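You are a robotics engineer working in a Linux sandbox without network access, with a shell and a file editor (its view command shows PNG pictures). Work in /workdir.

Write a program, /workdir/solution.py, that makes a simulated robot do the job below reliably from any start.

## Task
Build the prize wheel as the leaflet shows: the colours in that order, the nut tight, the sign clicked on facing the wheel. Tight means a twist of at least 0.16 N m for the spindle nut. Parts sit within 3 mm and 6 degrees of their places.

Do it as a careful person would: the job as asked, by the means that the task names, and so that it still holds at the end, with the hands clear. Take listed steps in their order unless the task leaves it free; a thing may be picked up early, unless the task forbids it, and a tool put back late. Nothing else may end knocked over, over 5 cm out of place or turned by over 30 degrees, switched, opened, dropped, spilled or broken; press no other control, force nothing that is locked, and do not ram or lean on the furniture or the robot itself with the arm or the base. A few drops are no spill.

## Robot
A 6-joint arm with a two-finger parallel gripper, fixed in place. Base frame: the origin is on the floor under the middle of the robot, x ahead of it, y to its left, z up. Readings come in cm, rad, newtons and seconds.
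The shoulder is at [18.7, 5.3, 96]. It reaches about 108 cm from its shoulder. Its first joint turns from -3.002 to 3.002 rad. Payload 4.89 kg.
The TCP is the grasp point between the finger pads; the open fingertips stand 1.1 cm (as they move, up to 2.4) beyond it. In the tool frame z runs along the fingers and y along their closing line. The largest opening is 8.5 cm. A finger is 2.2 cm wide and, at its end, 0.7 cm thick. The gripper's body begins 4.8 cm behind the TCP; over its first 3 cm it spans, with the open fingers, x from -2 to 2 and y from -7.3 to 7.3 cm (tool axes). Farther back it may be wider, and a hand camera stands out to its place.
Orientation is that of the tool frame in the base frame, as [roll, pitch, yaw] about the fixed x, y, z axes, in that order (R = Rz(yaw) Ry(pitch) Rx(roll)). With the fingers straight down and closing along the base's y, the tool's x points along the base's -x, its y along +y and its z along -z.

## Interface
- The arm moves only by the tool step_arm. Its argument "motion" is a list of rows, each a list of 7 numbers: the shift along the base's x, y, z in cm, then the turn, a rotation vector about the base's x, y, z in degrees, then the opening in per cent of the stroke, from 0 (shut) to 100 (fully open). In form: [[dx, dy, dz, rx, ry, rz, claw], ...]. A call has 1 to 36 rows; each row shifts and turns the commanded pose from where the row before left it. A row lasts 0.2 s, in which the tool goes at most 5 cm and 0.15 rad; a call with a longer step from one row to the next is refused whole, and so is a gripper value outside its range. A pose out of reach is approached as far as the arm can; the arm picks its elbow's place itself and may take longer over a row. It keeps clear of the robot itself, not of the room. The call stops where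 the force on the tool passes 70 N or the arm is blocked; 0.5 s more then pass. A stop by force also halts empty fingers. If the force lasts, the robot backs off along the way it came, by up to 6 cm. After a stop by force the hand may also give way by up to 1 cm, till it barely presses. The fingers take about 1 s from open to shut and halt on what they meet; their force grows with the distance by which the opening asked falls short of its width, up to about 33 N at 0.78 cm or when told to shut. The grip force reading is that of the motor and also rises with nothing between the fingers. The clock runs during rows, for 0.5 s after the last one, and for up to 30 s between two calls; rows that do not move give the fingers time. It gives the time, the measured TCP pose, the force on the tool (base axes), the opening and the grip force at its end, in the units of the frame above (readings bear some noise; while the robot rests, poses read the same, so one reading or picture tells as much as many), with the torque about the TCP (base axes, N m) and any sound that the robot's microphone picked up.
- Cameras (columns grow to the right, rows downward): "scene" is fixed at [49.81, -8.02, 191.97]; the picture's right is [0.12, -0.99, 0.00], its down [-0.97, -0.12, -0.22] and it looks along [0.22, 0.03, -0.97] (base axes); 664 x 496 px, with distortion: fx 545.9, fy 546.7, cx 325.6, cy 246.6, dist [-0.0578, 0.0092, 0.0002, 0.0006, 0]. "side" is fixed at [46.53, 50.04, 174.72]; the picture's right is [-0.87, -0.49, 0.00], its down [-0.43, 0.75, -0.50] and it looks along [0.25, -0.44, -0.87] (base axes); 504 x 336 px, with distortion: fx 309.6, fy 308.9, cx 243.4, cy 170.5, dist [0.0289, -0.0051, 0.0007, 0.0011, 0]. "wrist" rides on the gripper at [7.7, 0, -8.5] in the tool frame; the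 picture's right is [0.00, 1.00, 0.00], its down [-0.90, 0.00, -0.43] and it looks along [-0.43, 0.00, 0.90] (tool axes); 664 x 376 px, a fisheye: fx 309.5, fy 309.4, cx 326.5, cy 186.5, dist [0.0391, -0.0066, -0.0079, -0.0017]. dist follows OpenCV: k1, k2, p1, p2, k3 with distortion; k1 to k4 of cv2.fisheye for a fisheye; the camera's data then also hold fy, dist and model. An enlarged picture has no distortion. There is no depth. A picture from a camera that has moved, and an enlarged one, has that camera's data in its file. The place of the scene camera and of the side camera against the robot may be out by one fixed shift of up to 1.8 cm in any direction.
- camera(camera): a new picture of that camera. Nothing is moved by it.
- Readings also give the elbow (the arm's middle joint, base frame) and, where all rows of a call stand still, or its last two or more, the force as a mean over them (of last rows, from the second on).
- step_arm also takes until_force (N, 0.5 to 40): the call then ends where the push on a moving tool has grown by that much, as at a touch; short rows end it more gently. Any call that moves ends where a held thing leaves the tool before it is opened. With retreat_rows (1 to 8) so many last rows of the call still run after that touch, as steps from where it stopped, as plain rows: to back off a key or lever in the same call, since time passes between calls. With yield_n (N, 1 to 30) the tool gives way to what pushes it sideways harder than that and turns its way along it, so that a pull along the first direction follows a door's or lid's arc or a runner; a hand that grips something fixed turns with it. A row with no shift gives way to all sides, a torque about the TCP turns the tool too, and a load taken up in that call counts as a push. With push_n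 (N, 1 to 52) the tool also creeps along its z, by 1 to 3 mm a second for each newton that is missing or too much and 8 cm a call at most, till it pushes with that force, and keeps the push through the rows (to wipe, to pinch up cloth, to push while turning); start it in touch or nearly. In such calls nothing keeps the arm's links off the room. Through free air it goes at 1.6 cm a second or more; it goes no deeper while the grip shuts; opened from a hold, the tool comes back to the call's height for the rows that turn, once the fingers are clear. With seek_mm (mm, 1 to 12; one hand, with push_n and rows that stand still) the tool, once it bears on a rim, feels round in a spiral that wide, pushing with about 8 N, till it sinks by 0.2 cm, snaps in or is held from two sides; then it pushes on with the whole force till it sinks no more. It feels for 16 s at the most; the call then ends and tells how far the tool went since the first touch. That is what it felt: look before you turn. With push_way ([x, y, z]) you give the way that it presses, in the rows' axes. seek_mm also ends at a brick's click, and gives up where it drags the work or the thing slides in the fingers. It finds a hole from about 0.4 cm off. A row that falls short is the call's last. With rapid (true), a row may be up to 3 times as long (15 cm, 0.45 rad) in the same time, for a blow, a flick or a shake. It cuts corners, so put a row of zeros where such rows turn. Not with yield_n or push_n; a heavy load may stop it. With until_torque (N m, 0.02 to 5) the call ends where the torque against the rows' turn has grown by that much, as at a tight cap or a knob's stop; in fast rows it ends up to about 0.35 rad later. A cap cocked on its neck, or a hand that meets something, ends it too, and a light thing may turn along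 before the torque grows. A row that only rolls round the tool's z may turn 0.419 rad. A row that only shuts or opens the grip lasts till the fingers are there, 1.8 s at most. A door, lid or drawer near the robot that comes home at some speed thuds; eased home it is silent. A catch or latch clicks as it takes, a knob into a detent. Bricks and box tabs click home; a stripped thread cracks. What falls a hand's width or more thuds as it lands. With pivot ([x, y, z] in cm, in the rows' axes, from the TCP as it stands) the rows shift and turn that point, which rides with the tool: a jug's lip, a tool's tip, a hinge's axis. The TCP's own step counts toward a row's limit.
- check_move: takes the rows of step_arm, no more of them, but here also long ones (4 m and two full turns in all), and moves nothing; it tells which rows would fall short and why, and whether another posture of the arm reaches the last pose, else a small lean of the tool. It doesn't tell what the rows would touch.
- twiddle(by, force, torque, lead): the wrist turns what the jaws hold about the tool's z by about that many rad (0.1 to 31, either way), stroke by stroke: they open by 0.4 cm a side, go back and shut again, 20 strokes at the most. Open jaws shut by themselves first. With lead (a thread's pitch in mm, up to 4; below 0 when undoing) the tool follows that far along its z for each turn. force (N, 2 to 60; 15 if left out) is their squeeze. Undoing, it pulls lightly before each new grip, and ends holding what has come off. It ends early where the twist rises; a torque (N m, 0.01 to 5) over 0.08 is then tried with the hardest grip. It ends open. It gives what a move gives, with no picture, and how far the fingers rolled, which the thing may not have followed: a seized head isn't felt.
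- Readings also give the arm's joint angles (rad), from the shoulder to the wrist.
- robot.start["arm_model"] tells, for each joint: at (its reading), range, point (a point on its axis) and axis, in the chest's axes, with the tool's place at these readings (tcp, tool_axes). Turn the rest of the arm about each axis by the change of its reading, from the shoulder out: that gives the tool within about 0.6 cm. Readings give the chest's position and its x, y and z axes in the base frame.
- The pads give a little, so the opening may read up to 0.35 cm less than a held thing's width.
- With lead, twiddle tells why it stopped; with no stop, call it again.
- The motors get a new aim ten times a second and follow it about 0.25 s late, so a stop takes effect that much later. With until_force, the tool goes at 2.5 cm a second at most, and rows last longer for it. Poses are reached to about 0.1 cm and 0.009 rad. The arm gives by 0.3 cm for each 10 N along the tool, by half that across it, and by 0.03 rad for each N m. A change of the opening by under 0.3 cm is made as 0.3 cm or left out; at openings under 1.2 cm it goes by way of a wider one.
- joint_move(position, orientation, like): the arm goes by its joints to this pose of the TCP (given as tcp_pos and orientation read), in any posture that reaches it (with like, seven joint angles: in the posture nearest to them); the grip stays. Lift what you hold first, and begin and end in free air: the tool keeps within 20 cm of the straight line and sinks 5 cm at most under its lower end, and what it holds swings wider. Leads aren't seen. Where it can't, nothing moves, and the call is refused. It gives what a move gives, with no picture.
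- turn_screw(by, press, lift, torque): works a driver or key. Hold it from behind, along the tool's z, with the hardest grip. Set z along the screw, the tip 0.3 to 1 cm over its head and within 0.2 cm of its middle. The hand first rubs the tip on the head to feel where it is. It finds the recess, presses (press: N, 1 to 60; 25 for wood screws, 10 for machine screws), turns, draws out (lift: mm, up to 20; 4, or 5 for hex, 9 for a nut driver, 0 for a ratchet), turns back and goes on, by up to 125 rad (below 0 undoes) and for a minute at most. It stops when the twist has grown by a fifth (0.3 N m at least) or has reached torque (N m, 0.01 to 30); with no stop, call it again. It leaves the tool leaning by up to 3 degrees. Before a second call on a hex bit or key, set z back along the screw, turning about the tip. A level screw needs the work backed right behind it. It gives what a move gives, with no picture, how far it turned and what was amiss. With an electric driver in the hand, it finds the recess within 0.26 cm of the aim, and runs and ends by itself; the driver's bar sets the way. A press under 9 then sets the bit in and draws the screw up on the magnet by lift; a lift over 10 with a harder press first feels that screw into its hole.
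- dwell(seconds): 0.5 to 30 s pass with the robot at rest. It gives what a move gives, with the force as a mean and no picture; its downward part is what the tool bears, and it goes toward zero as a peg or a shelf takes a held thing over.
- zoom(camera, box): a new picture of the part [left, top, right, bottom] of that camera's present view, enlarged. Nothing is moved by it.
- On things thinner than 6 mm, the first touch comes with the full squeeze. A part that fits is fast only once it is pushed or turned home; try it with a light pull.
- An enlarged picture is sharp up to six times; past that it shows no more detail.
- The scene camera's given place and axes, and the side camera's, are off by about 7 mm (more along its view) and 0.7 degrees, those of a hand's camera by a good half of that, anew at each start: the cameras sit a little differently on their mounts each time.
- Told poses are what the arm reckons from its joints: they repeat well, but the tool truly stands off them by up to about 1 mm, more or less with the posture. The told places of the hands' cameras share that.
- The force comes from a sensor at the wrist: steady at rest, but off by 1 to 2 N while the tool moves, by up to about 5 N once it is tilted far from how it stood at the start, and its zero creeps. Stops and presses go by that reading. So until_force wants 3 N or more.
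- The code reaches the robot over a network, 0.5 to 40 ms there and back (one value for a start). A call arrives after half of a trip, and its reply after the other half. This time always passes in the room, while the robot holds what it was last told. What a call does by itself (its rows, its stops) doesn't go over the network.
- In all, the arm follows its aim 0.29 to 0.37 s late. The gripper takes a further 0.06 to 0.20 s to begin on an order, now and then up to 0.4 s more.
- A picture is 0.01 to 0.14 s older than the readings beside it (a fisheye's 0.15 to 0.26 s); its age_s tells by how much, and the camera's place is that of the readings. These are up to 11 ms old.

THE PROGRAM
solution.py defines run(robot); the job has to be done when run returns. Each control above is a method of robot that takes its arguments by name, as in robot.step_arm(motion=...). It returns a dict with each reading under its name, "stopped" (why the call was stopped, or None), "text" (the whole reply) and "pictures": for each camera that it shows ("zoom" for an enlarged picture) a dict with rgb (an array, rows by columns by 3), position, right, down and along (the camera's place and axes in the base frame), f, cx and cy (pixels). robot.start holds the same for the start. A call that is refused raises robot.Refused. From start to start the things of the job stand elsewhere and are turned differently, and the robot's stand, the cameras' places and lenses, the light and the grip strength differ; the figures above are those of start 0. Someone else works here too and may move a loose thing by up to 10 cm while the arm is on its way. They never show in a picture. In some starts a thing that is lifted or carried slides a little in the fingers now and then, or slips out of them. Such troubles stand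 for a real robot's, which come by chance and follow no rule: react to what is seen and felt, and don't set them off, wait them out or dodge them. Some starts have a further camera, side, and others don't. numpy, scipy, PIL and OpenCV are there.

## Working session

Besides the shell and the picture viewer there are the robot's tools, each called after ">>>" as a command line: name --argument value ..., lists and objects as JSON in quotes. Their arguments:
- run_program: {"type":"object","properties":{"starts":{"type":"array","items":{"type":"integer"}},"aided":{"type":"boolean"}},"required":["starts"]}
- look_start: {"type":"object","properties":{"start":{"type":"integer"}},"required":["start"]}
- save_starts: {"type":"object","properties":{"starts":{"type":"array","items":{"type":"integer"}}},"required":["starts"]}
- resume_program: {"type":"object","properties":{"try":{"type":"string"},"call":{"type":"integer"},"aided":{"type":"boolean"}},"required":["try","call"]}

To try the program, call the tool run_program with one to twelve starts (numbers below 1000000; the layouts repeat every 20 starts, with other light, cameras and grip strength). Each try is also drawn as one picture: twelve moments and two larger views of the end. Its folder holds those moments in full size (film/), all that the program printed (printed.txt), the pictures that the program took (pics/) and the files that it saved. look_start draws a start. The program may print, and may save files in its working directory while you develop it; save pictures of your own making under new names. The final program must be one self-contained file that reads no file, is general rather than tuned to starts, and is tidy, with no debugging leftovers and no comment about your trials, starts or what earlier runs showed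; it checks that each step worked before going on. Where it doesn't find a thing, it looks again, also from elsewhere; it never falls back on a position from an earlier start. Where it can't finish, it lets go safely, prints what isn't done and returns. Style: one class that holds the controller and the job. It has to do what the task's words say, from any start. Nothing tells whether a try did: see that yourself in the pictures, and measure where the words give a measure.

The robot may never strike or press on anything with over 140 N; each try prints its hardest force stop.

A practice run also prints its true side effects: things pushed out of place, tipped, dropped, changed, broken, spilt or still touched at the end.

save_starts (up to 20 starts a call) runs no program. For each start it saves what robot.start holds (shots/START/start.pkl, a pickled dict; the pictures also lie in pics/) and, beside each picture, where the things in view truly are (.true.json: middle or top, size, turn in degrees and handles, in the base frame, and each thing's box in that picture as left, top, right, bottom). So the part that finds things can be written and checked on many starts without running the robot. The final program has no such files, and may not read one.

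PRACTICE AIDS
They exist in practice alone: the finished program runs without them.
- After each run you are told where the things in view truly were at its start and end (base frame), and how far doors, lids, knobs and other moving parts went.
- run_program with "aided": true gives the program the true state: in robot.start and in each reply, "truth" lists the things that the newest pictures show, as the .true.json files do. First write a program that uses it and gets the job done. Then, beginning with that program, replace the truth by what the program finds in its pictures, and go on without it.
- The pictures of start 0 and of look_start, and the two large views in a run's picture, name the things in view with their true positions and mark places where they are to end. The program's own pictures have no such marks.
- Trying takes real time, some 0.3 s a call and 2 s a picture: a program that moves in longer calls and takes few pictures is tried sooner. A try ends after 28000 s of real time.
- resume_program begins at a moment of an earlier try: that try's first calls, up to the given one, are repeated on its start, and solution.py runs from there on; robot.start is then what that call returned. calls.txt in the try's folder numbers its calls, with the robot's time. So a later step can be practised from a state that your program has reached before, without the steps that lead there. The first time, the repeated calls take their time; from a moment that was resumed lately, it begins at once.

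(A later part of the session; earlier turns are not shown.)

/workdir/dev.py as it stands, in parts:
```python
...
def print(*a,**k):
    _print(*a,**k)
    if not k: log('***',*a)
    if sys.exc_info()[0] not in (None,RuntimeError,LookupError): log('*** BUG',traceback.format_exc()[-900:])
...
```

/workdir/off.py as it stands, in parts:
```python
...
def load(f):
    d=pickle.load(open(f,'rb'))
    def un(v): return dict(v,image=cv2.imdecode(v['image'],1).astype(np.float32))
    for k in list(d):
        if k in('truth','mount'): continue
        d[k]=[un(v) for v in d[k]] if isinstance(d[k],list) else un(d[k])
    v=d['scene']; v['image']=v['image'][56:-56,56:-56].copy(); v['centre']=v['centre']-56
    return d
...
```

View /workdir/v/b.jpg

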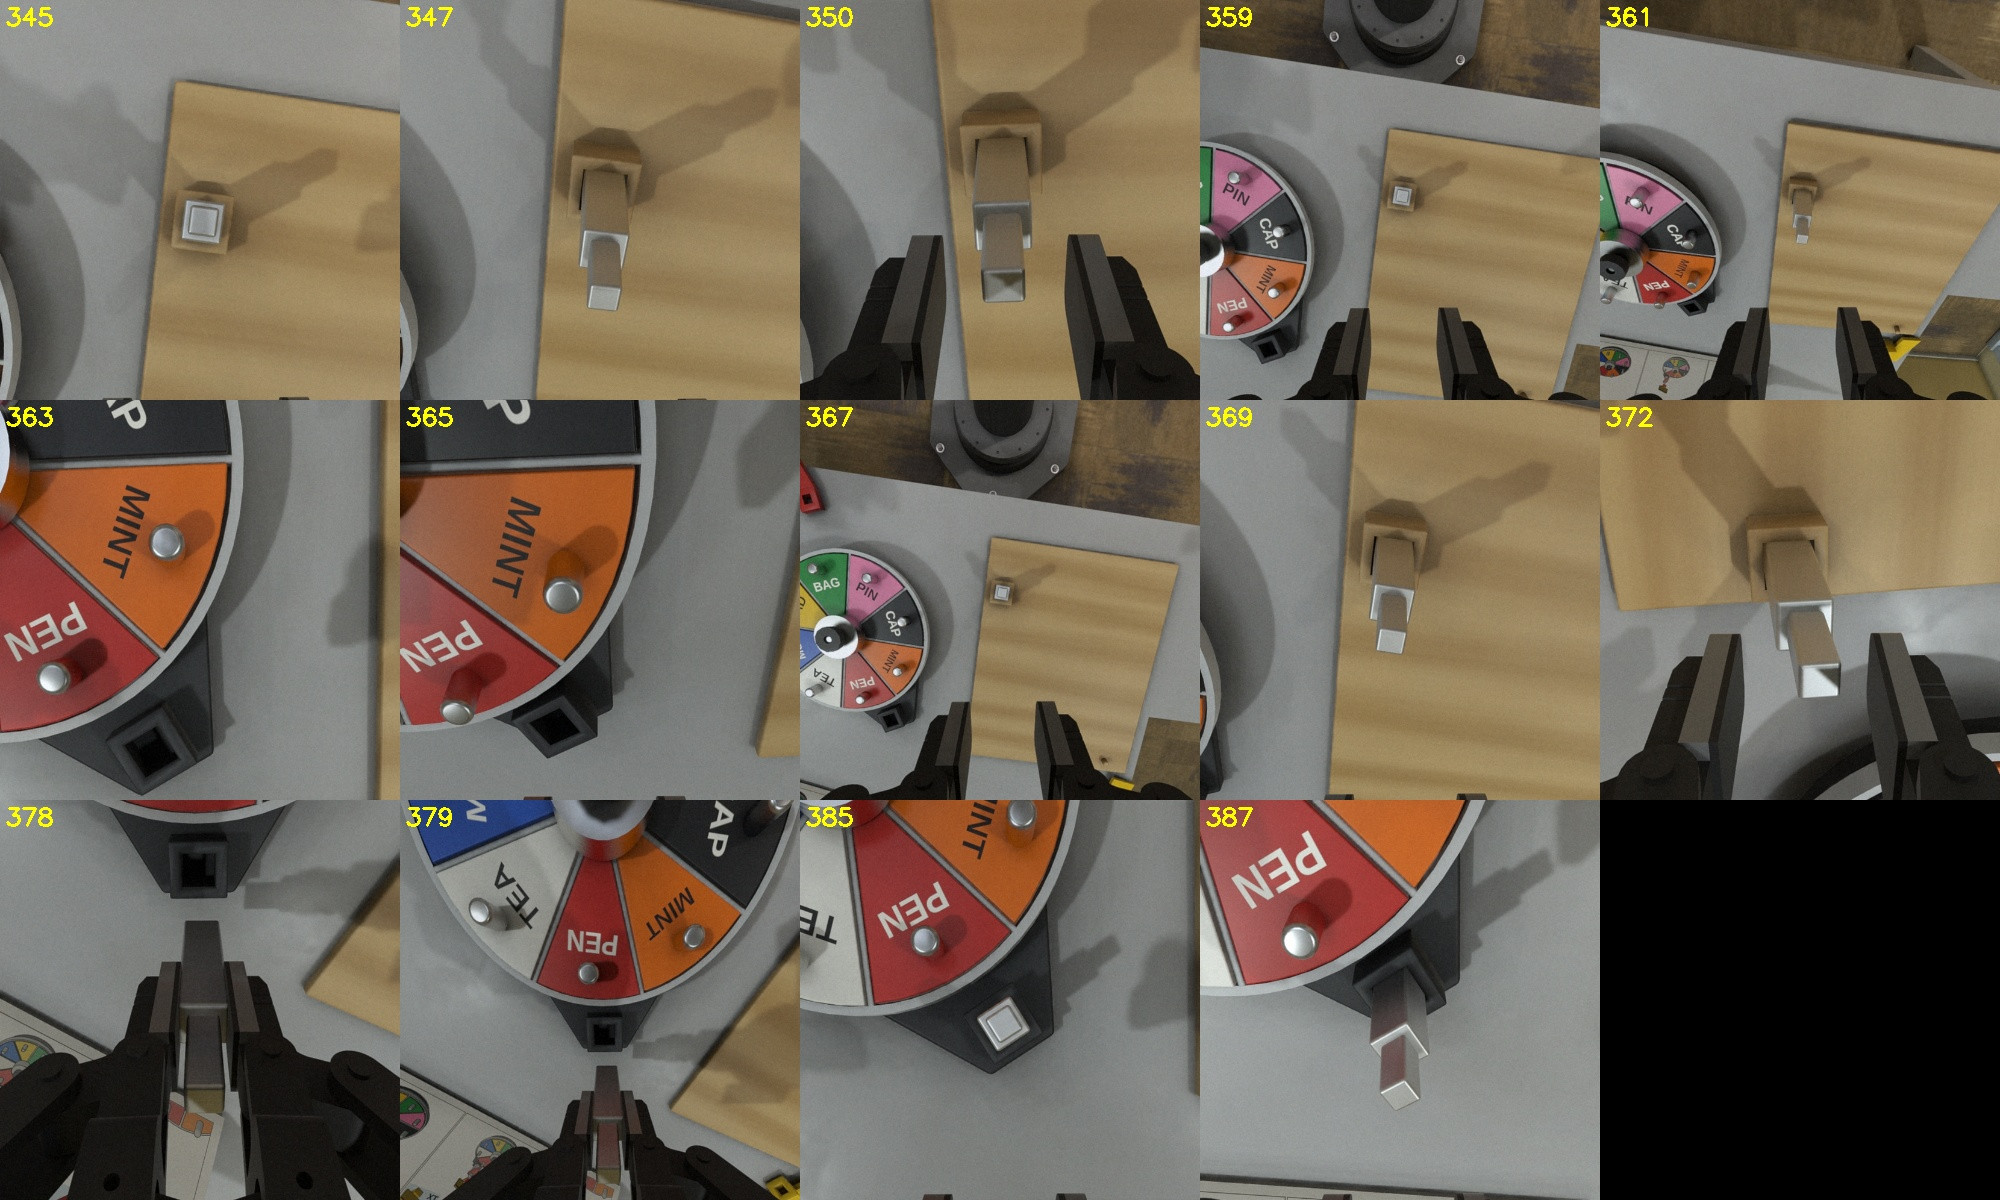

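>>> run_program --starts '[1420,1423,1425,1426,1427,1429,1431,1433,1434,1436,1437,1439]' --aided false

```text
start 1420: the program ran to its end; ended at 1042 s after 424 calls; force stops 0; side effects: none; picture: runs/053_start1420/film.png
truly, at the start (base frame, cm): prize wheel foot middle [79.9, -1.4, 78.9], turned -88.0 degrees; bearing collar middle [59.4, 31.1, 76.3], turned -130.0 degrees; spinning wheel middle [78.3, 24.7, 77.4], turned -90.0 degrees; red prize wedge middle [75.0, -41.0, 77.3], turned -96.0 degrees; white prize wedge middle [86.4, -23.0, 77.1], turned -59.0 degrees; blue prize wedge middle [65.2, -36.2, 77.3], turned -90.0 degrees; yellow prize wedge middle [85.2, -44.1, 77.3], turned -90.0 degrees; green prize wedge middle [72.0, -54.7, 76.4], turned -111.0 degrees; pink prize wedge middle [85.2, -36.2, 77.3], turned -90.0 degrees; black prize wedge middle [75.1, -24.5, 77.3], turned -148.0 degrees; orange prize wedge middle [65.2, -28.3, 77.3], turned -90.0 degrees; hub cover middle [75.5, 47.1, 76.0], turned 43.0 degrees; pointer post middle [67.0, 16.4, 80.2], turned -90.0 degrees; pointer arrow middle [68.7, -15.5, 75.6], turned 98.0 degrees; spindle nut middle [61.1, 4.3, 75.7], turned -71.0 degrees; prize wheel sign middle [99.3, 35.2, 76.0], turned 123.0 degrees
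truly, at the end (base frame, cm): prize wheel foot middle [79.9, -1.4, 78.9], turned -88.0 degrees; bearing collar middle [76.9, -1.5, 77.0], turned -168.0 degrees; spinning wheel middle [77.0, -1.5, 79.3], turned -90.0 degrees; red prize wedge middle [82.7, -1.6, 79.8], turned -90.0 degrees; white prize wedge middle [81.0, -5.6, 79.8], turned -135.0 degrees; blue prize wedge middle [76.9, -7.2, 79.8], turned 180.0 degrees; yellow prize wedge middle [73.0, -5.5, 79.8], turned 135.0 degrees; green prize wedge middle [71.3, -1.5, 79.8], turned 90.0 degrees; pink prize wedge middle [73.0, 2.5, 79.8], turned 45.0 degrees; black prize wedge middle [77.0, 4.2, 79.8], turned 0.0 degrees; orange prize wedge middle [81.0, 2.4, 79.8], turned -45.0 degrees; hub cover middle [77.0, -1.5, 80.4], turned 0.0 degrees; pointer post middle [89.4, -1.1, 80.5], turned -87.0 degrees; pointer arrow middle [87.4, -1.2, 82.8], turned -87.0 degrees; spindle nut middle [77.0, -1.5, 82.4], turned -88.0 degrees; prize wheel sign middle [89.4, -1.1, 86.4], turned -87.0 degrees
Setback: the white has slipped out of the fingers.
The prize wheel is built.

start 1423: the program ran to its end; ended at 1196 s after 481 calls; force stops 0; side effects: none; picture: runs/053_start1423/film.png
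truly, at the start (base frame, cm): prize wheel foot middle [65.0, -4.0, 78.9], turned -94.0 degrees; bearing collar middle [44.0, 12.1, 75.8], turned 61.0 degrees; spinning wheel middle [63.3, 24.7, 77.4], turned -90.0 degrees; red prize wedge middle [60.5, -36.4, 77.3], turned -90.0 degrees; white prize wedge middle [71.5, -20.8, 76.8], turned 142.0 degrees; blue prize wedge middle [45.2, -34.0, 77.2], turned 20.0 degrees; yellow prize wedge middle [78.0, -46.0, 77.0], turned -46.0 degrees; green prize wedge middle [48.5, -47.0, 77.3], turned -25.0 degrees; pink prize wedge middle [70.5, -36.4, 77.3], turned -90.0 degrees; black prize wedge middle [58.7, -23.7, 77.2], turned 77.0 degrees; orange prize wedge middle [46.2, 2.8, 76.4], turned -46.0 degrees; hub cover middle [58.0, 46.4, 76.0], turned -116.0 degrees; pointer post middle [52.0, 16.4, 80.2], turned -90.0 degrees; pointer arrow middle [46.6, -7.9, 75.6], turned -108.0 degrees; spindle nut middle [49.8, 43.4, 75.7], turned -93.0 degrees; prize wheel sign middle [79.8, 30.4, 76.0], turned -19.0 degrees
truly, at the end (base frame, cm): prize wheel foot middle [64.9, -4.0, 78.9], turned -94.0 degrees; bearing collar middle [62.0, -3.8, 77.0], turned 36.0 degrees; spinning wheel middle [62.1, -3.9, 79.3], turned -95.0 degrees; red prize wedge middle [67.8, -4.4, 79.8], turned -95.0 degrees; white prize wedge middle [65.7, -8.2, 79.8], turned -140.0 degrees; blue prize wedge middle [61.5, -9.5, 79.8], turned 175.0 degrees; yellow prize wedge middle [57.7, -7.5, 79.8], turned 130.0 degrees; green prize wedge middle [56.5, -3.4, 79.8], turned 85.0 degrees; pink prize wedge middle [58.4, 0.5, 79.8], turned 41.0 degrees; black prize wedge middle [62.6, 1.8, 79.8], turned -5.0 degrees; orange prize wedge middle [66.4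, -0.2, 79.8], turned -50.0 degrees; hub cover middle [62.0, -3.8, 80.4], turned -163.0 degrees; pointer post middle [74.4, -4.6, 80.5], turned -94.0 degrees; pointer arrow middle [72.5, -4.5, 82.8], turned -94.0 degrees; spindle nut middle [62.0, -3.8, 82.4], turned -151.0 degrees; prize wheel sign middle [74.4, -4.6, 86.4], turned -94.0 degrees
The prize wheel is built.

start 1425: the program ran to its end; ended at 991 s after 409 calls; force stops 0; side effects: none; picture: runs/053_start1425/film.png
truly, at the start (base frame, cm): prize wheel foot middle [71.0, -4.8, 78.9], turned -177.0 degrees; bearing collar middle [56.3, 51.1, 75.8], turned -156.0 degrees; spinning wheel middle [68.3, 29.7, 77.4], turned -90.0 degrees; red prize wedge middle [65.1, -35.2, 77.3], turned -96.0 degrees; white prize wedge middle [75.2, -23.3, 77.3], turned -90.0 degrees; blue prize wedge middle [55.2, -31.2, 77.3], turned -90.0 degrees; yellow prize wedge middle [98.6, -26.6, 76.4], turned 79.0 degrees; green prize wedge middle [64.2, -50.6, 76.4], turned 34.0 degrees; pink prize wedge middle [88.2, -25.8, 76.4], turned -5.0 degrees; black prize wedge middle [55.1, -6.2, 76.4], turned 160.0 degrees; orange prize wedge middle [55.2, -23.3, 77.3], turned -90.0 degrees; hub cover middle [51.3, 31.1, 76.9], turned -178.0 degrees; pointer post middle [57.0, 21.4, 80.2], turned -90.0 degrees; pointer arrow middle [55.5, -39.1, 76.5], turned -90.0 degrees; spindle nut middle [49.3, 23.5, 75.9], turned 165.0 degrees; prize wheel sign middle [79.7, 13.8, 76.0], turned 164.0 degrees
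truly, at the end (base frame, cm): prize wheel foot middle [71.0, -4.8, 78.9], turned -177.0 degrees; bearing collar middle [70.8, -1.9, 77.0], turned 154.0 degrees; spinning wheel middle [70.8, -1.9, 79.3], turned -179.0 degrees; red prize wedge middle [71.0, -7.6, 79.8], turned -179.0 degrees; white prize wedge middle [66.9, -6.0, 79.8], turned 136.0 degrees; blue prize wedge middle [65.1, -2.0, 79.8], turned 91.0 degrees; yellow prize wedge middle [66.8, 2.0, 79.8], turned 46.0 degrees; green prize wedge middle [70.7, 3.7, 79.8], turned 1.0 degrees; pink prize wedge middle [74.8, 2.2, 79.8], turned -44.0 degrees; black prize wedge middle [76.5, -1.8, 79.8], turned -89.0 degrees; orange prize wedge middle [74.9, -5.9, 79.8], turned -134.0 degrees; hub cover middle [70.8, -1.9, 80.4], turned 148.0 degrees; pointer post middle [71.4, -14.3, 80.5], turned -87.0 degrees; pointer arrow middle [71.4, -12.3, 82.8], turned -177.0 degrees; spindle nut middle [70.9, -1.9, 82.4], turned 153.0 degrees; prize wheel sign middle [71.4, -14.3, 86.4], turned -176.0 degrees
Setback: the sign has slipped out of the fingers.
The prize wheel is built.

start 1426: the program ran to its end; ended at 1004 s after 412 calls; force stops 0; side effects: none; picture: runs/053_start1426/film.png
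truly, at the start (base frame, cm): prize wheel foot middle [80.6, -1.4, 78.9], turned -161.0 degrees; bearing collar middle [58.9, 4.0, 75.8], turned -120.0 degrees; spinning wheel middle [78.3, 24.7, 77.4], turned -90.0 degrees; red prize wedge middle [75.2, -36.2, 77.3], turned -90.0 degrees; white prize wedge middle [89.3, -20.6, 76.4], turned 91.0 degrees; blue prize wedge middle [75.4, -20.1, 76.4], turned -92.0 degrees; yellow prize wedge middle [85.2, -44.1, 77.3], turned -90.0 degrees; green prize wedge middle [75.2, -44.1, 77.3], turned -90.0 degrees; pink prize wedge middle [86.2, -34.1, 77.3], turned -56.0 degrees; black prize wedge middle [60.6, -24.9, 77.3], turned -162.0 degrees; orange prize wedge middle [70.0, -54.6, 76.4], turned -173.0 degrees; hub cover middle [73.7, 44.3, 76.0], turned 126.0 degrees; pointer post middle [67.0, 16.4, 80.2], turned -90.0 degrees; pointer arrow middle [65.5, -44.1, 76.5], turned -90.0 degrees; spindle nut middle [57.9, 21.3, 75.7], turned -65.0 degrees; prize wheel sign middle [95.4, 31.7, 76.0], turned -133.0 degrees
truly, at the end (base frame, cm): prize wheel foot middle [80.6, -1.4, 78.9], turned -161.0 degrees; bearing collar middle [79.6, 1.3, 77.0], turned -123.0 degrees; spinning wheel middle [79.6, 1.3, 79.3], turned -162.0 degrees; red prize wedge middle [81.4, -4.1, 79.8], turned -162.0 degrees; white prize wedge middle [77.1, -3.6, 79.8], turned 153.0 degrees; blue prize wedge middle [74.2, -0.4, 79.8], turned 108.0 degrees; yellow prize wedge middle [74.6, 3.9, 79.8], turned 63.0 degrees; green prize wedge middle [77.9, 6.8, 79.8], turned 18.0 degrees; pink prize wedge middle [82.3, 6.4, 79.8], turned -27.0 degrees; black prize wedge middle [85.1, 3.0, 79.8], turned -72.0 degrees; orange prize wedge middle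 [84.8, -1.3, 79.8], turned -117.0 degrees; hub cover middle [79.6, 1.3, 80.4], turned 85.0 degrees; pointer post middle [83.7, -10.4, 80.5], turned -71.0 degrees; pointer arrow middle [83.1, -8.5, 82.8], turned -162.0 degrees; spindle nut middle [79.6, 1.4, 82.4], turned -71.0 degrees; prize wheel sign middle [83.7, -10.4, 86.4], turned -161.0 degrees
Setback: the blue has been moved.
The prize wheel is built.

start 1427: the program ran to its end; ended at 963 s after 409 calls; force stops 0; side effects: none; picture: runs/053_start1427/film.png
truly, at the start (base frame, cm): prize wheel foot middle [72.0, -11.3, 78.9], turned -111.0 degrees; bearing collar middle [53.8, 27.8, 75.8], turned 134.0 degrees; spinning wheel middle [73.3, 14.7, 77.4], turned -90.0 degrees; red prize wedge middle [72.5, -45.1, 77.3], turned -93.0 degrees; white prize wedge middle [83.0, -31.5, 77.0], turned -179.0 degrees; blue prize wedge middle [61.8, -49.5, 77.3], turned -179.0 degrees; yellow prize wedge middle [82.1, -53.4, 77.3], turned -93.0 degrees; green prize wedge middle [72.1, -56.9, 77.3], turned -70.0 degrees; pink prize wedge middle [82.5, -45.6, 77.3], turned -93.0 degrees; black prize wedge middle [72.9, -31.6, 77.1], turned 162.0 degrees; orange prize wedge middle [58.0, -30.5, 77.0], turned 42.0 degrees; hub cover middle [70.3, 37.3, 76.0], turned 70.0 degrees; pointer post middle [62.0, 6.4, 80.2], turned -90.0 degrees; pointer arrow middle [68.4, -65.6, 75.6], turned -118.0 degrees; spindle nut middle [54.1, 7.1, 75.7], turned -23.0 degrees; prize wheel sign middle [88.5, 21.2, 76.2], turned -131.0 degrees
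truly, at the end (base frame, cm): prize wheel foot middle [72.0, -11.3, 78.9], turned -111.0 degrees; bearing collar middle [69.3, -10.3, 77.0], turned 121.0 degrees; spinning wheel middle [69.3, -10.3, 79.3], turned -113.0 degrees; red prize wedge middle [74.5, -12.6, 79.8], turned -113.0 degrees; white prize wedge middle [71.4, -15.6, 79.8], turned -158.0 degrees; blue prize wedge middle [67.0, -15.5, 79.8], turned 157.0 degrees; yellow prize wedge middle [64.0, -12.5, 79.8], turned 112.0 degrees; green prize wedge middle [64.1, -8.1, 79.8], turned 67.0 degrees; pink prize wedge middle [67.1, -5.1, 79.8], turned 22.0 degrees; black prize wedge middle [71.5, -5.1, 79.8], turned -23.0 degrees; orange prize wedge middle [74.5, -8.3, 79.8], turned -68.0 degrees; hub cover middle [69.3, -10.3, 80.4], turned 33.0 degrees; pointer post middle [80.9, -14.8, 80.5], turned -112.0 degrees; pointer arrow middle [79.1, -14.0, 82.8], turned -112.0 degrees; spindle nut middle [69.3, -10.3, 82.4], turned -53.0 degrees; prize wheel sign middle [80.9, -14.8, 86.4], turned -111.0 degrees
The prize wheel is built.

start 1429: the program ran to its end; ended at 1090 s after 437 calls; force stops 0; side effects: none; picture: runs/053_start1429/film.png
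truly, at the start (base frame, cm): prize wheel foot middle [69.6, 3.4, 78.9], turned 99.0 degrees; bearing collar middle [49.3, 10.3, 75.8], turned 0.0 degrees; spinning wheel middle [68.5, 34.0, 77.4], turned -89.0 degrees; red prize wedge middle [64.3, -26.2, 77.3], turned -87.0 degrees; white prize wedge middle [73.8, -17.7, 77.3], turned -87.0 degrees; blue prize wedge middle [54.3, -26.7, 77.3], turned -87.0 degrees; yellow prize wedge middle [74.7, -33.5, 77.3], turned -87.0 degrees; green prize wedge middle [64.9, -36.8, 77.3], turned 80.0 degrees; pink prize wedge middle [98.6, -26.3, 76.4], turned 174.0 degrees; black prize wedge middle [49.7, 0.5, 76.4], turned -111.0 degrees; orange prize wedge middle [53.7, -42.6, 76.4], turned -133.0 degrees; hub cover middle [48.8, 36.9, 76.5], turned 125.0 degrees; pointer post middle [57.3, 25.5, 80.2], turned -89.0 degrees; pointer arrow middle [48.8, -34.0, 76.3], turned 78.0 degrees; spindle nut middle [48.9, 29.7, 75.7], turned -97.0 degrees; prize wheel sign middle [83.7, 45.5, 76.2], turned 52.0 degrees
truly, at the end (base frame, cm): prize wheel foot middle [69.6, 3.4, 78.9], turned 99.0 degrees; bearing collar middle [72.5, 3.8, 77.0], turned -1.0 degrees; spinning wheel middle [72.4, 3.8, 79.3], turned 98.0 degrees; red prize wedge middle [66.8, 3.1, 79.8], turned 97.0 degrees; white prize wedge middle [67.9, 7.3, 79.8], turned 53.0 degrees; blue prize wedge middle [71.7, 9.4, 79.8], turned 8.0 degrees; yellow prize wedge middle [75.9, 8.4, 79.8], turned -37.0 degrees; green prize wedge middle [78.0, 4.6, 79.8], turned -82.0 degrees; pink prize wedge middle [77.0, 0.3, 79.8], turned -127.0 degrees; black prize wedge middle [73.2, -1.8, 79.8], turned -173.0 degrees; orange prize wedge middle [69.0, -0.7, 79.8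], turned 143.0 degrees; hub cover middle [72.4, 3.8, 80.4], turned 97.0 degrees; pointer post middle [60.2, 2.0, 80.5], turned -81.0 degrees; pointer arrow middle [62.1, 2.3, 82.8], turned 99.0 degrees; spindle nut middle [72.4, 3.8, 82.4], turned -118.0 degrees; prize wheel sign middle [60.2, 2.0, 86.4], turned 99.0 degrees
Setback: the black has slipped out of the fingers.
The prize wheel is built.

start 1431: the program ran to its end; ended at 1825 s after 624 calls; force stops 0; side effects: prize wheel sign on the floor; picture: runs/053_start1431/film.png
truly, at the start (base frame, cm): prize wheel foot middle [75.9, -2.9, 78.9], turned -160.0 degrees; bearing collar middle [70.0, 47.6, 75.8], turned -143.0 degrees; spinning wheel middle [72.6, 24.8, 77.4], turned -90.0 degrees; red prize wedge middle [70.2, -36.2, 77.3], turned -90.0 degrees; white prize wedge middle [83.8, -24.2, 77.3], turned -145.0 degrees; blue prize wedge middle [60.2, -36.2, 77.3], turned -90.0 degrees; yellow prize wedge middle [81.4, -47.2, 77.3], turned 71.0 degrees; green prize wedge middle [67.8, -55.5, 76.4], turned 83.0 degrees; pink prize wedge middle [79.3, -34.4, 77.3], turned -2.0 degrees; black prize wedge middle [70.7, -24.2, 77.3], turned -94.0 degrees; orange prize wedge middle [56.2, -24.7, 77.3], turned -75.0 degrees; hub cover middle [54.2, 16.2, 76.7], turned 61.0 degrees; pointer post middle [61.3, 16.5, 80.2], turned -90.0 degrees; pointer arrow middle [56.9, -56.5, 75.6], turned 145.0 degrees; spindle nut middle [60.3, 3.1, 75.7], turned -74.0 degrees; prize wheel sign middle [93.0, 32.5, 76.0], turned -156.0 degrees
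truly, at the end (base frame, cm): prize wheel foot middle [75.9, -2.9, 78.9], turned -160.0 degrees; bearing collar middle [74.9, -0.2, 77.0], turned 174.0 degrees; spinning wheel middle [74.9, -0.2, 79.3], turned -163.0 degrees; red prize wedge middle [76.5, -5.7, 79.8], turned -163.0 degrees; white prize wedge middle [72.3, -5.2, 79.8], turned 152.0 degrees; blue prize wedge middle [69.5, -1.9, 79.8], turned 107.0 degrees; yellow prize wedge middle [69.9, 2.4, 79.8], turned 62.0 degrees; green prize wedge middle [73.3, 5.2, 79.8], turned 17.0 degrees; pink prize wedge middle [77.5, 4.8, 79.8], turned -28.0 degrees; black prize wedge middle [80.3, 1.5, 79.8], turned -72.0 degrees; orange prize wedge middle [80.0, -2.9, 79.8], turned -118.0 degrees; hub cover middle [74.9, -0.2, 80.4], turned 43.0 degrees; pointer post middle [79.1, -11.9, 80.5], turned -70.0 degrees; pointer arrow middle [78.5, -10.0, 82.7], turned -160.0 degrees; spindle nut middle [74.9, -0.2, 82.4], turned -100.0 degrees; prize wheel sign middle [50.3, 72.8, 1.0], turned 81.0 degrees
Setback: the sign is not to be found.
Setback: the sign is not to be found.
Setback: the sign is not to be found.
Not done: not fitted: sign.

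start 1433: the program ran to its end; ended at 1038 s after 425 calls; force stops 0; side effects: none; picture: runs/053_start1433/film.png
truly, at the start (base frame, cm): prize wheel foot middle [72.7, 7.2, 78.9], turned -107.0 degrees; bearing collar middle [56.6, 51.4, 75.8], turned 158.0 degrees; spinning wheel middle [73.3, 34.7, 77.4], turned -90.0 degrees; red prize wedge middle [70.2, -26.2, 77.3], turned -90.0 degrees; white prize wedge middle [80.2, -18.3, 77.3], turned -90.0 degrees; blue prize wedge middle [71.5, -35.0, 77.3], turned -79.0 degrees; yellow prize wedge middle [81.7, -9.7, 76.4], turned -88.0 degrees; green prize wedge middle [63.8, -47.3, 76.4], turned -27.0 degrees; pink prize wedge middle [83.5, -29.1, 77.3], turned 103.0 degrees; black prize wedge middle [70.2, -18.3, 77.3], turned -90.0 degrees; orange prize wedge middle [57.0, -11.5, 76.8], turned 125.0 degrees; hub cover middle [55.1, 15.2, 76.0], turned 4.0 degrees; pointer post middle [62.0, 26.4, 80.2], turned -90.0 degrees; pointer arrow middle [55.4, -31.3, 76.5], turned -57.0 degrees; spindle nut middle [53.9, 34.3, 76.3], turned -96.0 degrees; prize wheel sign middle [90.0, 43.2, 76.0], turned -3.0 degrees
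truly, at the end (base frame, cm): prize wheel foot middle [72.7, 7.2, 78.9], turned -107.0 degrees; bearing collar middle [69.9, 8.1, 77.0], turned 87.0 degrees; spinning wheel middle [70.0, 8.1, 79.3], turned -108.0 degrees; red prize wedge middle [75.4, 6.4, 79.8], turned -108.0 degrees; white prize wedge middle [72.5, 3.0, 79.8], turned -153.0 degrees; blue prize wedge middle [68.3, 2.6, 79.8], turned 162.0 degrees; yellow prize wedge middle [64.9, 5.4, 79.8], turned 117.0 degrees; green prize wedge middle [64.6, 9.8, 79.8], turned 72.0 degrees; pink prize wedge middle [67.4, 13.0, 79.8], turned 27.0 degrees; black prize wedge middle [71.7, 13.5, 79.8], turned -17.0 degrees; orange prize wedge middle [75.0, 10.6, 79.8], turned -63.0 degrees; hub cover middle [70.0, 8.0, 80.4], turned 2.0 degrees; pointer post middle [81.8, 4.5, 80.5], turned -107.0 degrees; pointer arrow middle [80.0, 5.1, 82.8], turned -107.0 degrees; spindle nut middle [70.0, 8.1, 82.4], turned -166.0 degrees; prize wheel sign middle [81.8, 4.5, 86.4], turned -106.0 degrees
The prize wheel is built.

start 1434: the program ran to its end; ended at 1124 s after 424 calls; force stops 0; side effects: none; picture: runs/053_start1434/film.png
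truly, at the start (base frame, cm): prize wheel foot middle [74.9, 8.5, 78.9], turned 47.0 degrees; bearing collar middle [63.9, 52.5, 75.8], turned 157.0 degrees; spinning wheel middle [73.3, 34.7, 77.4], turned -90.0 degrees; red prize wedge middle [71.0, -26.2, 77.3], turned -87.0 degrees; white prize wedge middle [84.2, -11.7, 77.0], turned 165.0 degrees; blue prize wedge middle [61.1, -26.6, 77.3], turned -87.0 degrees; yellow prize wedge middle [81.4, -35.8, 77.3], turned 72.0 degrees; green prize wedge middle [71.4, -34.0, 77.3], turned -87.0 degrees; pink prize wedge middle [83.3, -22.8, 77.3], turned 2.0 degrees; black prize wedge middle [72.3, -12.1, 77.0], turned 74.0 degrees; orange prize wedge middle [53.4, -11.4, 76.4], turned -21.0 degrees; hub cover middle [54.1, 28.9, 76.6], turned -34.0 degrees; pointer post middle [62.0, 26.4, 80.2], turned -90.0 degrees; pointer arrow middle [58.0, -38.0, 76.5], turned 47.0 degrees; spindle nut middle [57.3, 5.1, 75.7], turned 125.0 degrees; prize wheel sign middle [93.6, 36.8, 76.0], turned 165.0 degrees
truly, at the end (base frame, cm): prize wheel foot middle [74.9, 8.5, 78.9], turned 47.0 degrees; bearing collar middle [77.0, 6.5, 77.0], turned 109.0 degrees; spinning wheel middle [77.0, 6.5, 79.3], turned 47.0 degrees; red prize wedge middle [72.8, 10.4, 79.8], turned 47.0 degrees; white prize wedge middle [76.8, 12.2, 79.8], turned 2.0 degrees; blue prize wedge middle [80.9, 10.7, 79.8], turned -43.0 degrees; yellow prize wedge middle [82.7, 6.8, 79.8], turned -88.0 degrees; green prize wedge middle [81.2, 2.7, 79.8], turned -132.0 degrees; pink prize wedge middle [77.3, 0.8, 79.8], turned -178.0 degrees; black prize wedge middle [73.2, 2.4, 79.8], turned 137.0 degrees; orange prize wedge middle [71.4, 6.3,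 79.8], turned 92.0 degrees; hub cover middle [77.0, 6.5, 80.4], turned -72.0 degrees; pointer post middle [67.9, 14.9, 80.5], turned -133.0 degrees; pointer arrow middle [69.4, 13.6, 82.8], turned 47.0 degrees; spindle nut middle [77.0, 6.5, 82.4], turned 137.0 degrees; prize wheel sign middle [67.9, 14.9, 86.4], turned 47.0 degrees
The prize wheel is built.

start 1436: the program ran to its end; ended at 1006 s after 418 calls; force stops 0; side effects: none; picture: runs/053_start1436/film.png
truly, at the start (base frame, cm): prize wheel foot middle [77.0, -2.4, 78.9], turned -60.0 degrees; bearing collar middle [58.5, 25.7, 75.8], turned 160.0 degrees; spinning wheel middle [78.3, 29.7, 77.4], turned -90.0 degrees; red prize wedge middle [75.2, -31.2, 77.3], turned -90.0 degrees; white prize wedge middle [85.2, -23.3, 77.3], turned -90.0 degrees; blue prize wedge middle [65.2, -31.2, 77.3], turned -90.0 degrees; yellow prize wedge middle [100.3, -34.3, 76.4], turned 175.0 degrees; green prize wedge middle [76.8, -42.9, 77.3], turned 17.0 degrees; pink prize wedge middle [86.5, -39.2, 77.3], turned -2.0 degrees; black prize wedge middle [75.2, -23.3, 77.3], turned -90.0 degrees; orange prize wedge middle [63.6, -21.8, 77.3], turned -72.0 degrees; hub cover middle [70.2, 45.2, 76.5], turned 68.0 degrees; pointer post middle [67.0, 21.4, 80.2], turned -90.0 degrees; pointer arrow middle [62.2, -46.1, 75.9], turned -44.0 degrees; spindle nut middle [57.9, 33.3, 75.7], turned -9.0 degrees; prize wheel sign middle [96.4, 37.2, 76.0], turned -69.0 degrees
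truly, at the end (base frame, cm): prize wheel foot middle [77.0, -2.4, 78.9], turned -60.0 degrees; bearing collar middle [74.5, -3.8, 77.0], turned 143.0 degrees; spinning wheel middle [74.5, -3.8, 79.3], turned -57.0 degrees; red prize wedge middle [79.3, -0.7, 79.8], turned -57.0 degrees; white prize wedge middle [80.1, -5.1, 79.8], turned -102.0 degrees; blue prize wedge middle [77.6, -8.6, 79.8], turned -147.0 degrees; yellow prize wedge middle [73.3, -9.4, 79.8], turned 168.0 degrees; green prize wedge middle [69.7, -6.9, 79.8], turned 123.0 degrees; pink prize wedge middle [69.0, -2.6, 79.8], turned 77.0 degrees; black prize wedge middle [71.5, 0.9, 79.8], turned 33.0 degrees; orange prize wedge middle [75.7, 1.8, 79.8], turned -13.0 degrees; hub cover middle [74.5, -3.8, 80.4], turned 23.0 degrees; pointer post middle [85.2, 2.4, 80.5], turned -60.0 degrees; pointer arrow middle [83.6, 1.4, 82.8], turned -60.0 degrees; spindle nut middle [74.5, -3.8, 82.4], turned -30.0 degrees; prize wheel sign middle [85.2, 2.4, 86.4], turned -60.0 degrees
Setback: the blue has been moved.
The prize wheel is built.

start 1437: the program ran to its end; ended at 1000 s after 406 calls; force stops 0; side effects: none; picture: runs/053_start1437/film.png
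truly, at the start (base frame, cm): prize wheel foot middle [62.1, -10.6, 78.9], turned -62.0 degrees; bearing collar middle [60.3, 33.7, 75.8], turned -58.0 degrees; spinning wheel middle [63.3, 14.7, 77.4], turned -90.0 degrees; red prize wedge middle [61.7, -46.3, 77.3], turned -90.0 degrees; white prize wedge middle [73.1, -29.7, 76.4], turned -10.0 degrees; blue prize wedge middle [47.3, -58.0, 77.5], turned 176.0 degrees; yellow prize wedge middle [78.2, -55.7, 77.1], turned -8.0 degrees; green prize wedge middle [64.8, -57.9, 77.3], turned -116.0 degrees; pink prize wedge middle [72.4, -43.0, 77.3], turned -173.0 degrees; black prize wedge middle [55.3, -28.7, 76.4], turned -1.0 degrees; orange prize wedge middle [51.2, -43.0, 77.3], turned 29.0 degrees; hub cover middle [53.8, 31.6, 76.0], turned -97.0 degrees; pointer post middle [52.0, 6.4, 80.2], turned -90.0 degrees; pointer arrow middle [42.5, -18.7, 75.6], turned -71.0 degrees; spindle nut middle [42.4, 12.7, 75.7], turned -134.0 degrees; prize wheel sign middle [79.8, 26.4, 76.0], turned 163.0 degrees
truly, at the end (base frame, cm): prize wheel foot middle [62.1, -10.6, 78.9], turned -62.0 degrees; bearing collar middle [59.6, -11.9, 77.0], turned -100.0 degrees; spinning wheel middle [59.6, -11.9, 79.3], turned -63.0 degrees; red prize wedge middle [64.7, -9.3, 79.8], turned -63.0 degrees; white prize wedge middle [65.0, -13.7, 79.8], turned -108.0 degrees; blue prize wedge middle [62.1, -17.0, 79.8], turned -153.0 degrees; yellow prize wedge middle [57.8, -17.3, 79.8], turned 162.0 degrees; green prize wedge middle [54.6, -14.5, 79.8], turned 117.0 degrees; pink prize wedge middle [54.3, -10.2, 79.8], turned 72.0 degrees; black prize wedge middle [57.1, -6.9, 79.8], turned 27.0 degrees; orange prize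 wedge middle [61.3, -6.6, 79.8], turned -18.0 degrees; hub cover middle [59.6, -11.9, 80.4], turned 161.0 degrees; pointer post middle [70.6, -6.1, 80.5], turned -62.0 degrees; pointer arrow middle [68.8, -7.1, 82.8], turned -62.0 degrees; spindle nut middle [59.6, -11.9, 82.4], turned -153.0 degrees; prize wheel sign middle [70.6, -6.1, 86.4], turned -62.0 degrees
The prize wheel is built.

start 1439: the program ran to its end; ended at 1028 s after 410 calls; force stops 0; side effects: none; picture: runs/053_start1439/film.png
truly, at the start (base frame, cm): prize wheel foot middle [75.7, -8.1, 78.9], turned 149.0 degrees; bearing collar middle [54.9, 25.6, 76.7], turned 116.0 degrees; spinning wheel middle [71.9, 23.2, 77.4], turned -88.0 degrees; red prize wedge middle [70.2, -36.2, 77.3], turned -90.0 degrees; white prize wedge middle [80.2, -28.3, 77.3], turned -90.0 degrees; blue prize wedge middle [56.6, -15.2, 76.4], turned -169.0 degrees; yellow prize wedge middle [80.2, -44.1, 77.3], turned -90.0 degrees; green prize wedge middle [70.2, -27.8, 77.3], turned 89.0 degrees; pink prize wedge middle [80.2, -36.2, 77.3], turned -90.0 degrees; black prize wedge middle [60.2, -43.7, 77.3], turned -178.0 degrees; orange prize wedge middle [54.9, -29.5, 77.2], turned -180.0 degrees; hub cover middle [64.6, 38.8, 76.5], turned 35.0 degrees; pointer post middle [60.8, 14.6, 80.2], turned -88.0 degrees; pointer arrow middle [70.5, -58.4, 75.6], turned 49.0 degrees; spindle nut middle [59.0, 5.0, 75.7], turned -29.0 degrees; prize wheel sign middle [92.4, 32.8, 76.0], turned 101.0 degrees
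truly, at the end (base frame, cm): prize wheel foot middle [75.7, -8.1, 78.9], turned 149.0 degrees; bearing collar middle [77.2, -5.6, 77.0], turned 83.0 degrees; spinning wheel middle [77.2, -5.6, 79.3], turned 149.0 degrees; red prize wedge middle [74.3, -10.4, 79.8], turned 149.0 degrees; white prize wedge middle [71.7, -6.9, 79.8], turned 104.0 degrees; blue prize wedge middle [72.4, -2.7, 79.8], turned 59.0 degrees; yellow prize wedge middle [75.9, 0.0, 79.8], turned 14.0 degrees; green prize wedge middle [80.2, -0.7, 79.8], turned -31.0 degrees; pink prize wedge middle [82.8, -4.2, 79.8], turned -76.0 degrees; black prize wedge middle [82.1, -8.6, 79.8], turned -121.0 degrees; orange prize wedge middle [78.6, -11.1, 79.8], turned -167.0 degrees; hub cover middle [77.2, -5.6, 80.4], turned -4.0 degrees; pointer post middle [70.8, -16.2, 80.5], turned -121.0 degrees; pointer arrow middle [71.8, -14.5, 82.8], turned 149.0 degrees; spindle nut middle [77.2, -5.6, 82.4], turned -31.0 degrees; prize wheel sign middle [70.8, -16.2, 86.4], turned 149.0 degrees
The prize wheel is built.
```

```bash
cd /workdir; grep -n twiddle runs/053_start1431/calls.txt; sed -n '345,420p' runs/053_start1431/calls.txt | tr '\n' ';'; python3 - <<'E'
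import glob,cv2,numpy as np,os,json
fs=sorted(glob.glob('runs/053_start1431/pics/*_zoom.png'))
calls=[l.split() for l in open('runs/053_start1431/calls.txt') if l.strip().endswith('zoom')]
print(len(fs),len(calls))
sel=[(c[0],f) for c,f in zip(calls,fs) if 345<=int(c[0])<=420][:20]
ims=[]
for c,f in sel:
    j=json.load(open(f.replace('.png','.json')))
    print(c,os.path.basename(f),np.round(j['position'],1),np.round(j['along'],2))
    im=cv2.imread(f); im=cv2.resize(im,(400,400)); cv2.putText(im,c,(5,25),0,0.8,(0,255,255),2); ims.append(im)
while len(ims)%5: ims.append(np.zeros_like(ims[0]))
cv2.imwrite('v/b.jpg',np.vstack([np.hstack(ims[i:i+5]) for i in range(0,len(ims),5)]))
E
```

```text
297:297 642.5 s twiddle
298:298 705.5 s twiddle
299:299 752.4 s twiddle
300:300 764.7 s twiddle
345 849.0 s step_arm;346 852.3 s step_arm;347 852.3 s zoom;348 854.8 s step_arm;349 854.8 s zoom;350 861.2 s step_arm;351 861.2 s zoom;352 863.1 s step_arm;353 863.1 s zoom;354 871.9 s step_arm;355 873.8 s step_arm;356 873.8 s zoom;357 876.7 s step_arm;358 878.6 s step_arm;359 881.0 s step_arm;360 886.5 s step_arm;361 886.5 s zoom;362 888.2 s step_arm;363 890.6 s step_arm;364 891.9 s step_arm;365 893.7 s step_arm;366 897.0 s step_arm;367 897.0 s zoom;368 900.9 s step_arm;369 900.9 s zoom;370 903.2 s step_arm;371 903.2 s zoom;372 922.9 s step_arm;373 922.9 s zoom;374 928.0 s step_arm;375 928.0 s zoom;376 931.8 s step_arm;377 931.9 s zoom;378 953.1 s step_arm;379 953.1 s zoom;380 957.2 s step_arm;381 957.2 s zoom;382 984.4 s step_arm;383 989.3 s step_arm;384 989.3 s zoom;385 989.3 s zoom;386 989.4 s zoom;387 989.4 s zoom;388 989.5 s zoom;389 989.5 s zoom;390 989.6 s zoom;391 989.6 s zoom;392 989.6 s zoom;393 1004.0 s step_arm;394 1006.6 s step_arm;395 1006.7 s zoom;396 1011.8 s step_arm;397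 1011.9 s zoom;398 1014.5 s step_arm;399 1014.5 s zoom;400 1017.3 s step_arm;401 1017.3 s zoom;402 1019.9 s step_arm;403 1019.9 s zoom;404 1026.4 s step_arm;405 1026.5 s zoom;406 1030.7 s step_arm;407 1030.8 s zoom;408 1051.4 s step_arm;409 1051.4 s zoom;410 1053.6 s step_arm;411 1053.7 s zoom;412 1072.3 s step_arm;413 1072.4 s zoom;414 1076.7 s step_arm;415 1076.7 s zoom;416 1098.4 s step_arm;417 1098.5 s zoom;418 1103.2 s step_arm;419 1103.2 s zoom;420 1108.0 s step_arm;266 266
347 388_zoom.png [ 78.4 -10.  104.8] [ 0.23 -0.03 -0.97]
349 390_zoom.png [68.9 -8.7 99.3] [ 0.68 -0.09 -0.73]
351 392_zoom.png [82.5 28.7 94.9] [ 0.64  0.24 -0.73]
353 394_zoom.png [84.  29.1 92.4] [ 0.64  0.24 -0.73]
356 397_zoom.png [83.6 28.  87.8] [ 0.55  0.25 -0.8 ]
361 403_zoom.png [57.3 50.6 87.2] [-0.01  0.61 -0.79]
367 409_zoom.png [57.  60.2 98.3] [ 0.15  0.18 -0.97]
369 411_zoom.png [ 53.   55.5 111.2] [ 0.25  0.31 -0.92]
371 413_zoom.png [ 45.6  46.9 107. ] [ 0.44  0.53 -0.73]
373 415_zoom.png [ 53.   55.6 110.6] [ 0.26  0.3  -0.92]
375 417_zoom.png [ 67.2  48.  108. ] [-0.42  0.5  -0.76]
377 419_zoom.png [ 53.   55.5 111.2] [ 0.26  0.31 -0.92]
379 422_zoom.png [ 43.3  68.3 108. ] [ 0.56 -0.33 -0.76]
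381 424_zoom.png [ 53.   55.5 111.2] [ 0.26  0.3  -0.92]
384 427_zoom.png [ 30.6 -42.  219.2] [ 0.24  0.21 -0.95]
385 428_zoom.png [ 30.6 -42.  219.2] [ 0.24  0.21 -0.95]
386 429_zoom.png [ 30.6 -42.  219.2] [ 0.24  0.21 -0.95]
387 430_zoom.png [ 30.6 -42.  219.2] [ 0.24  0.21 -0.95]
388 431_zoom.png [ 30.6 -42.  219.2] [ 0.24  0.21 -0.95]
389 432_zoom.png [ 30.6 -42.  219.2] [ 0.24  0.21 -0.95]
```

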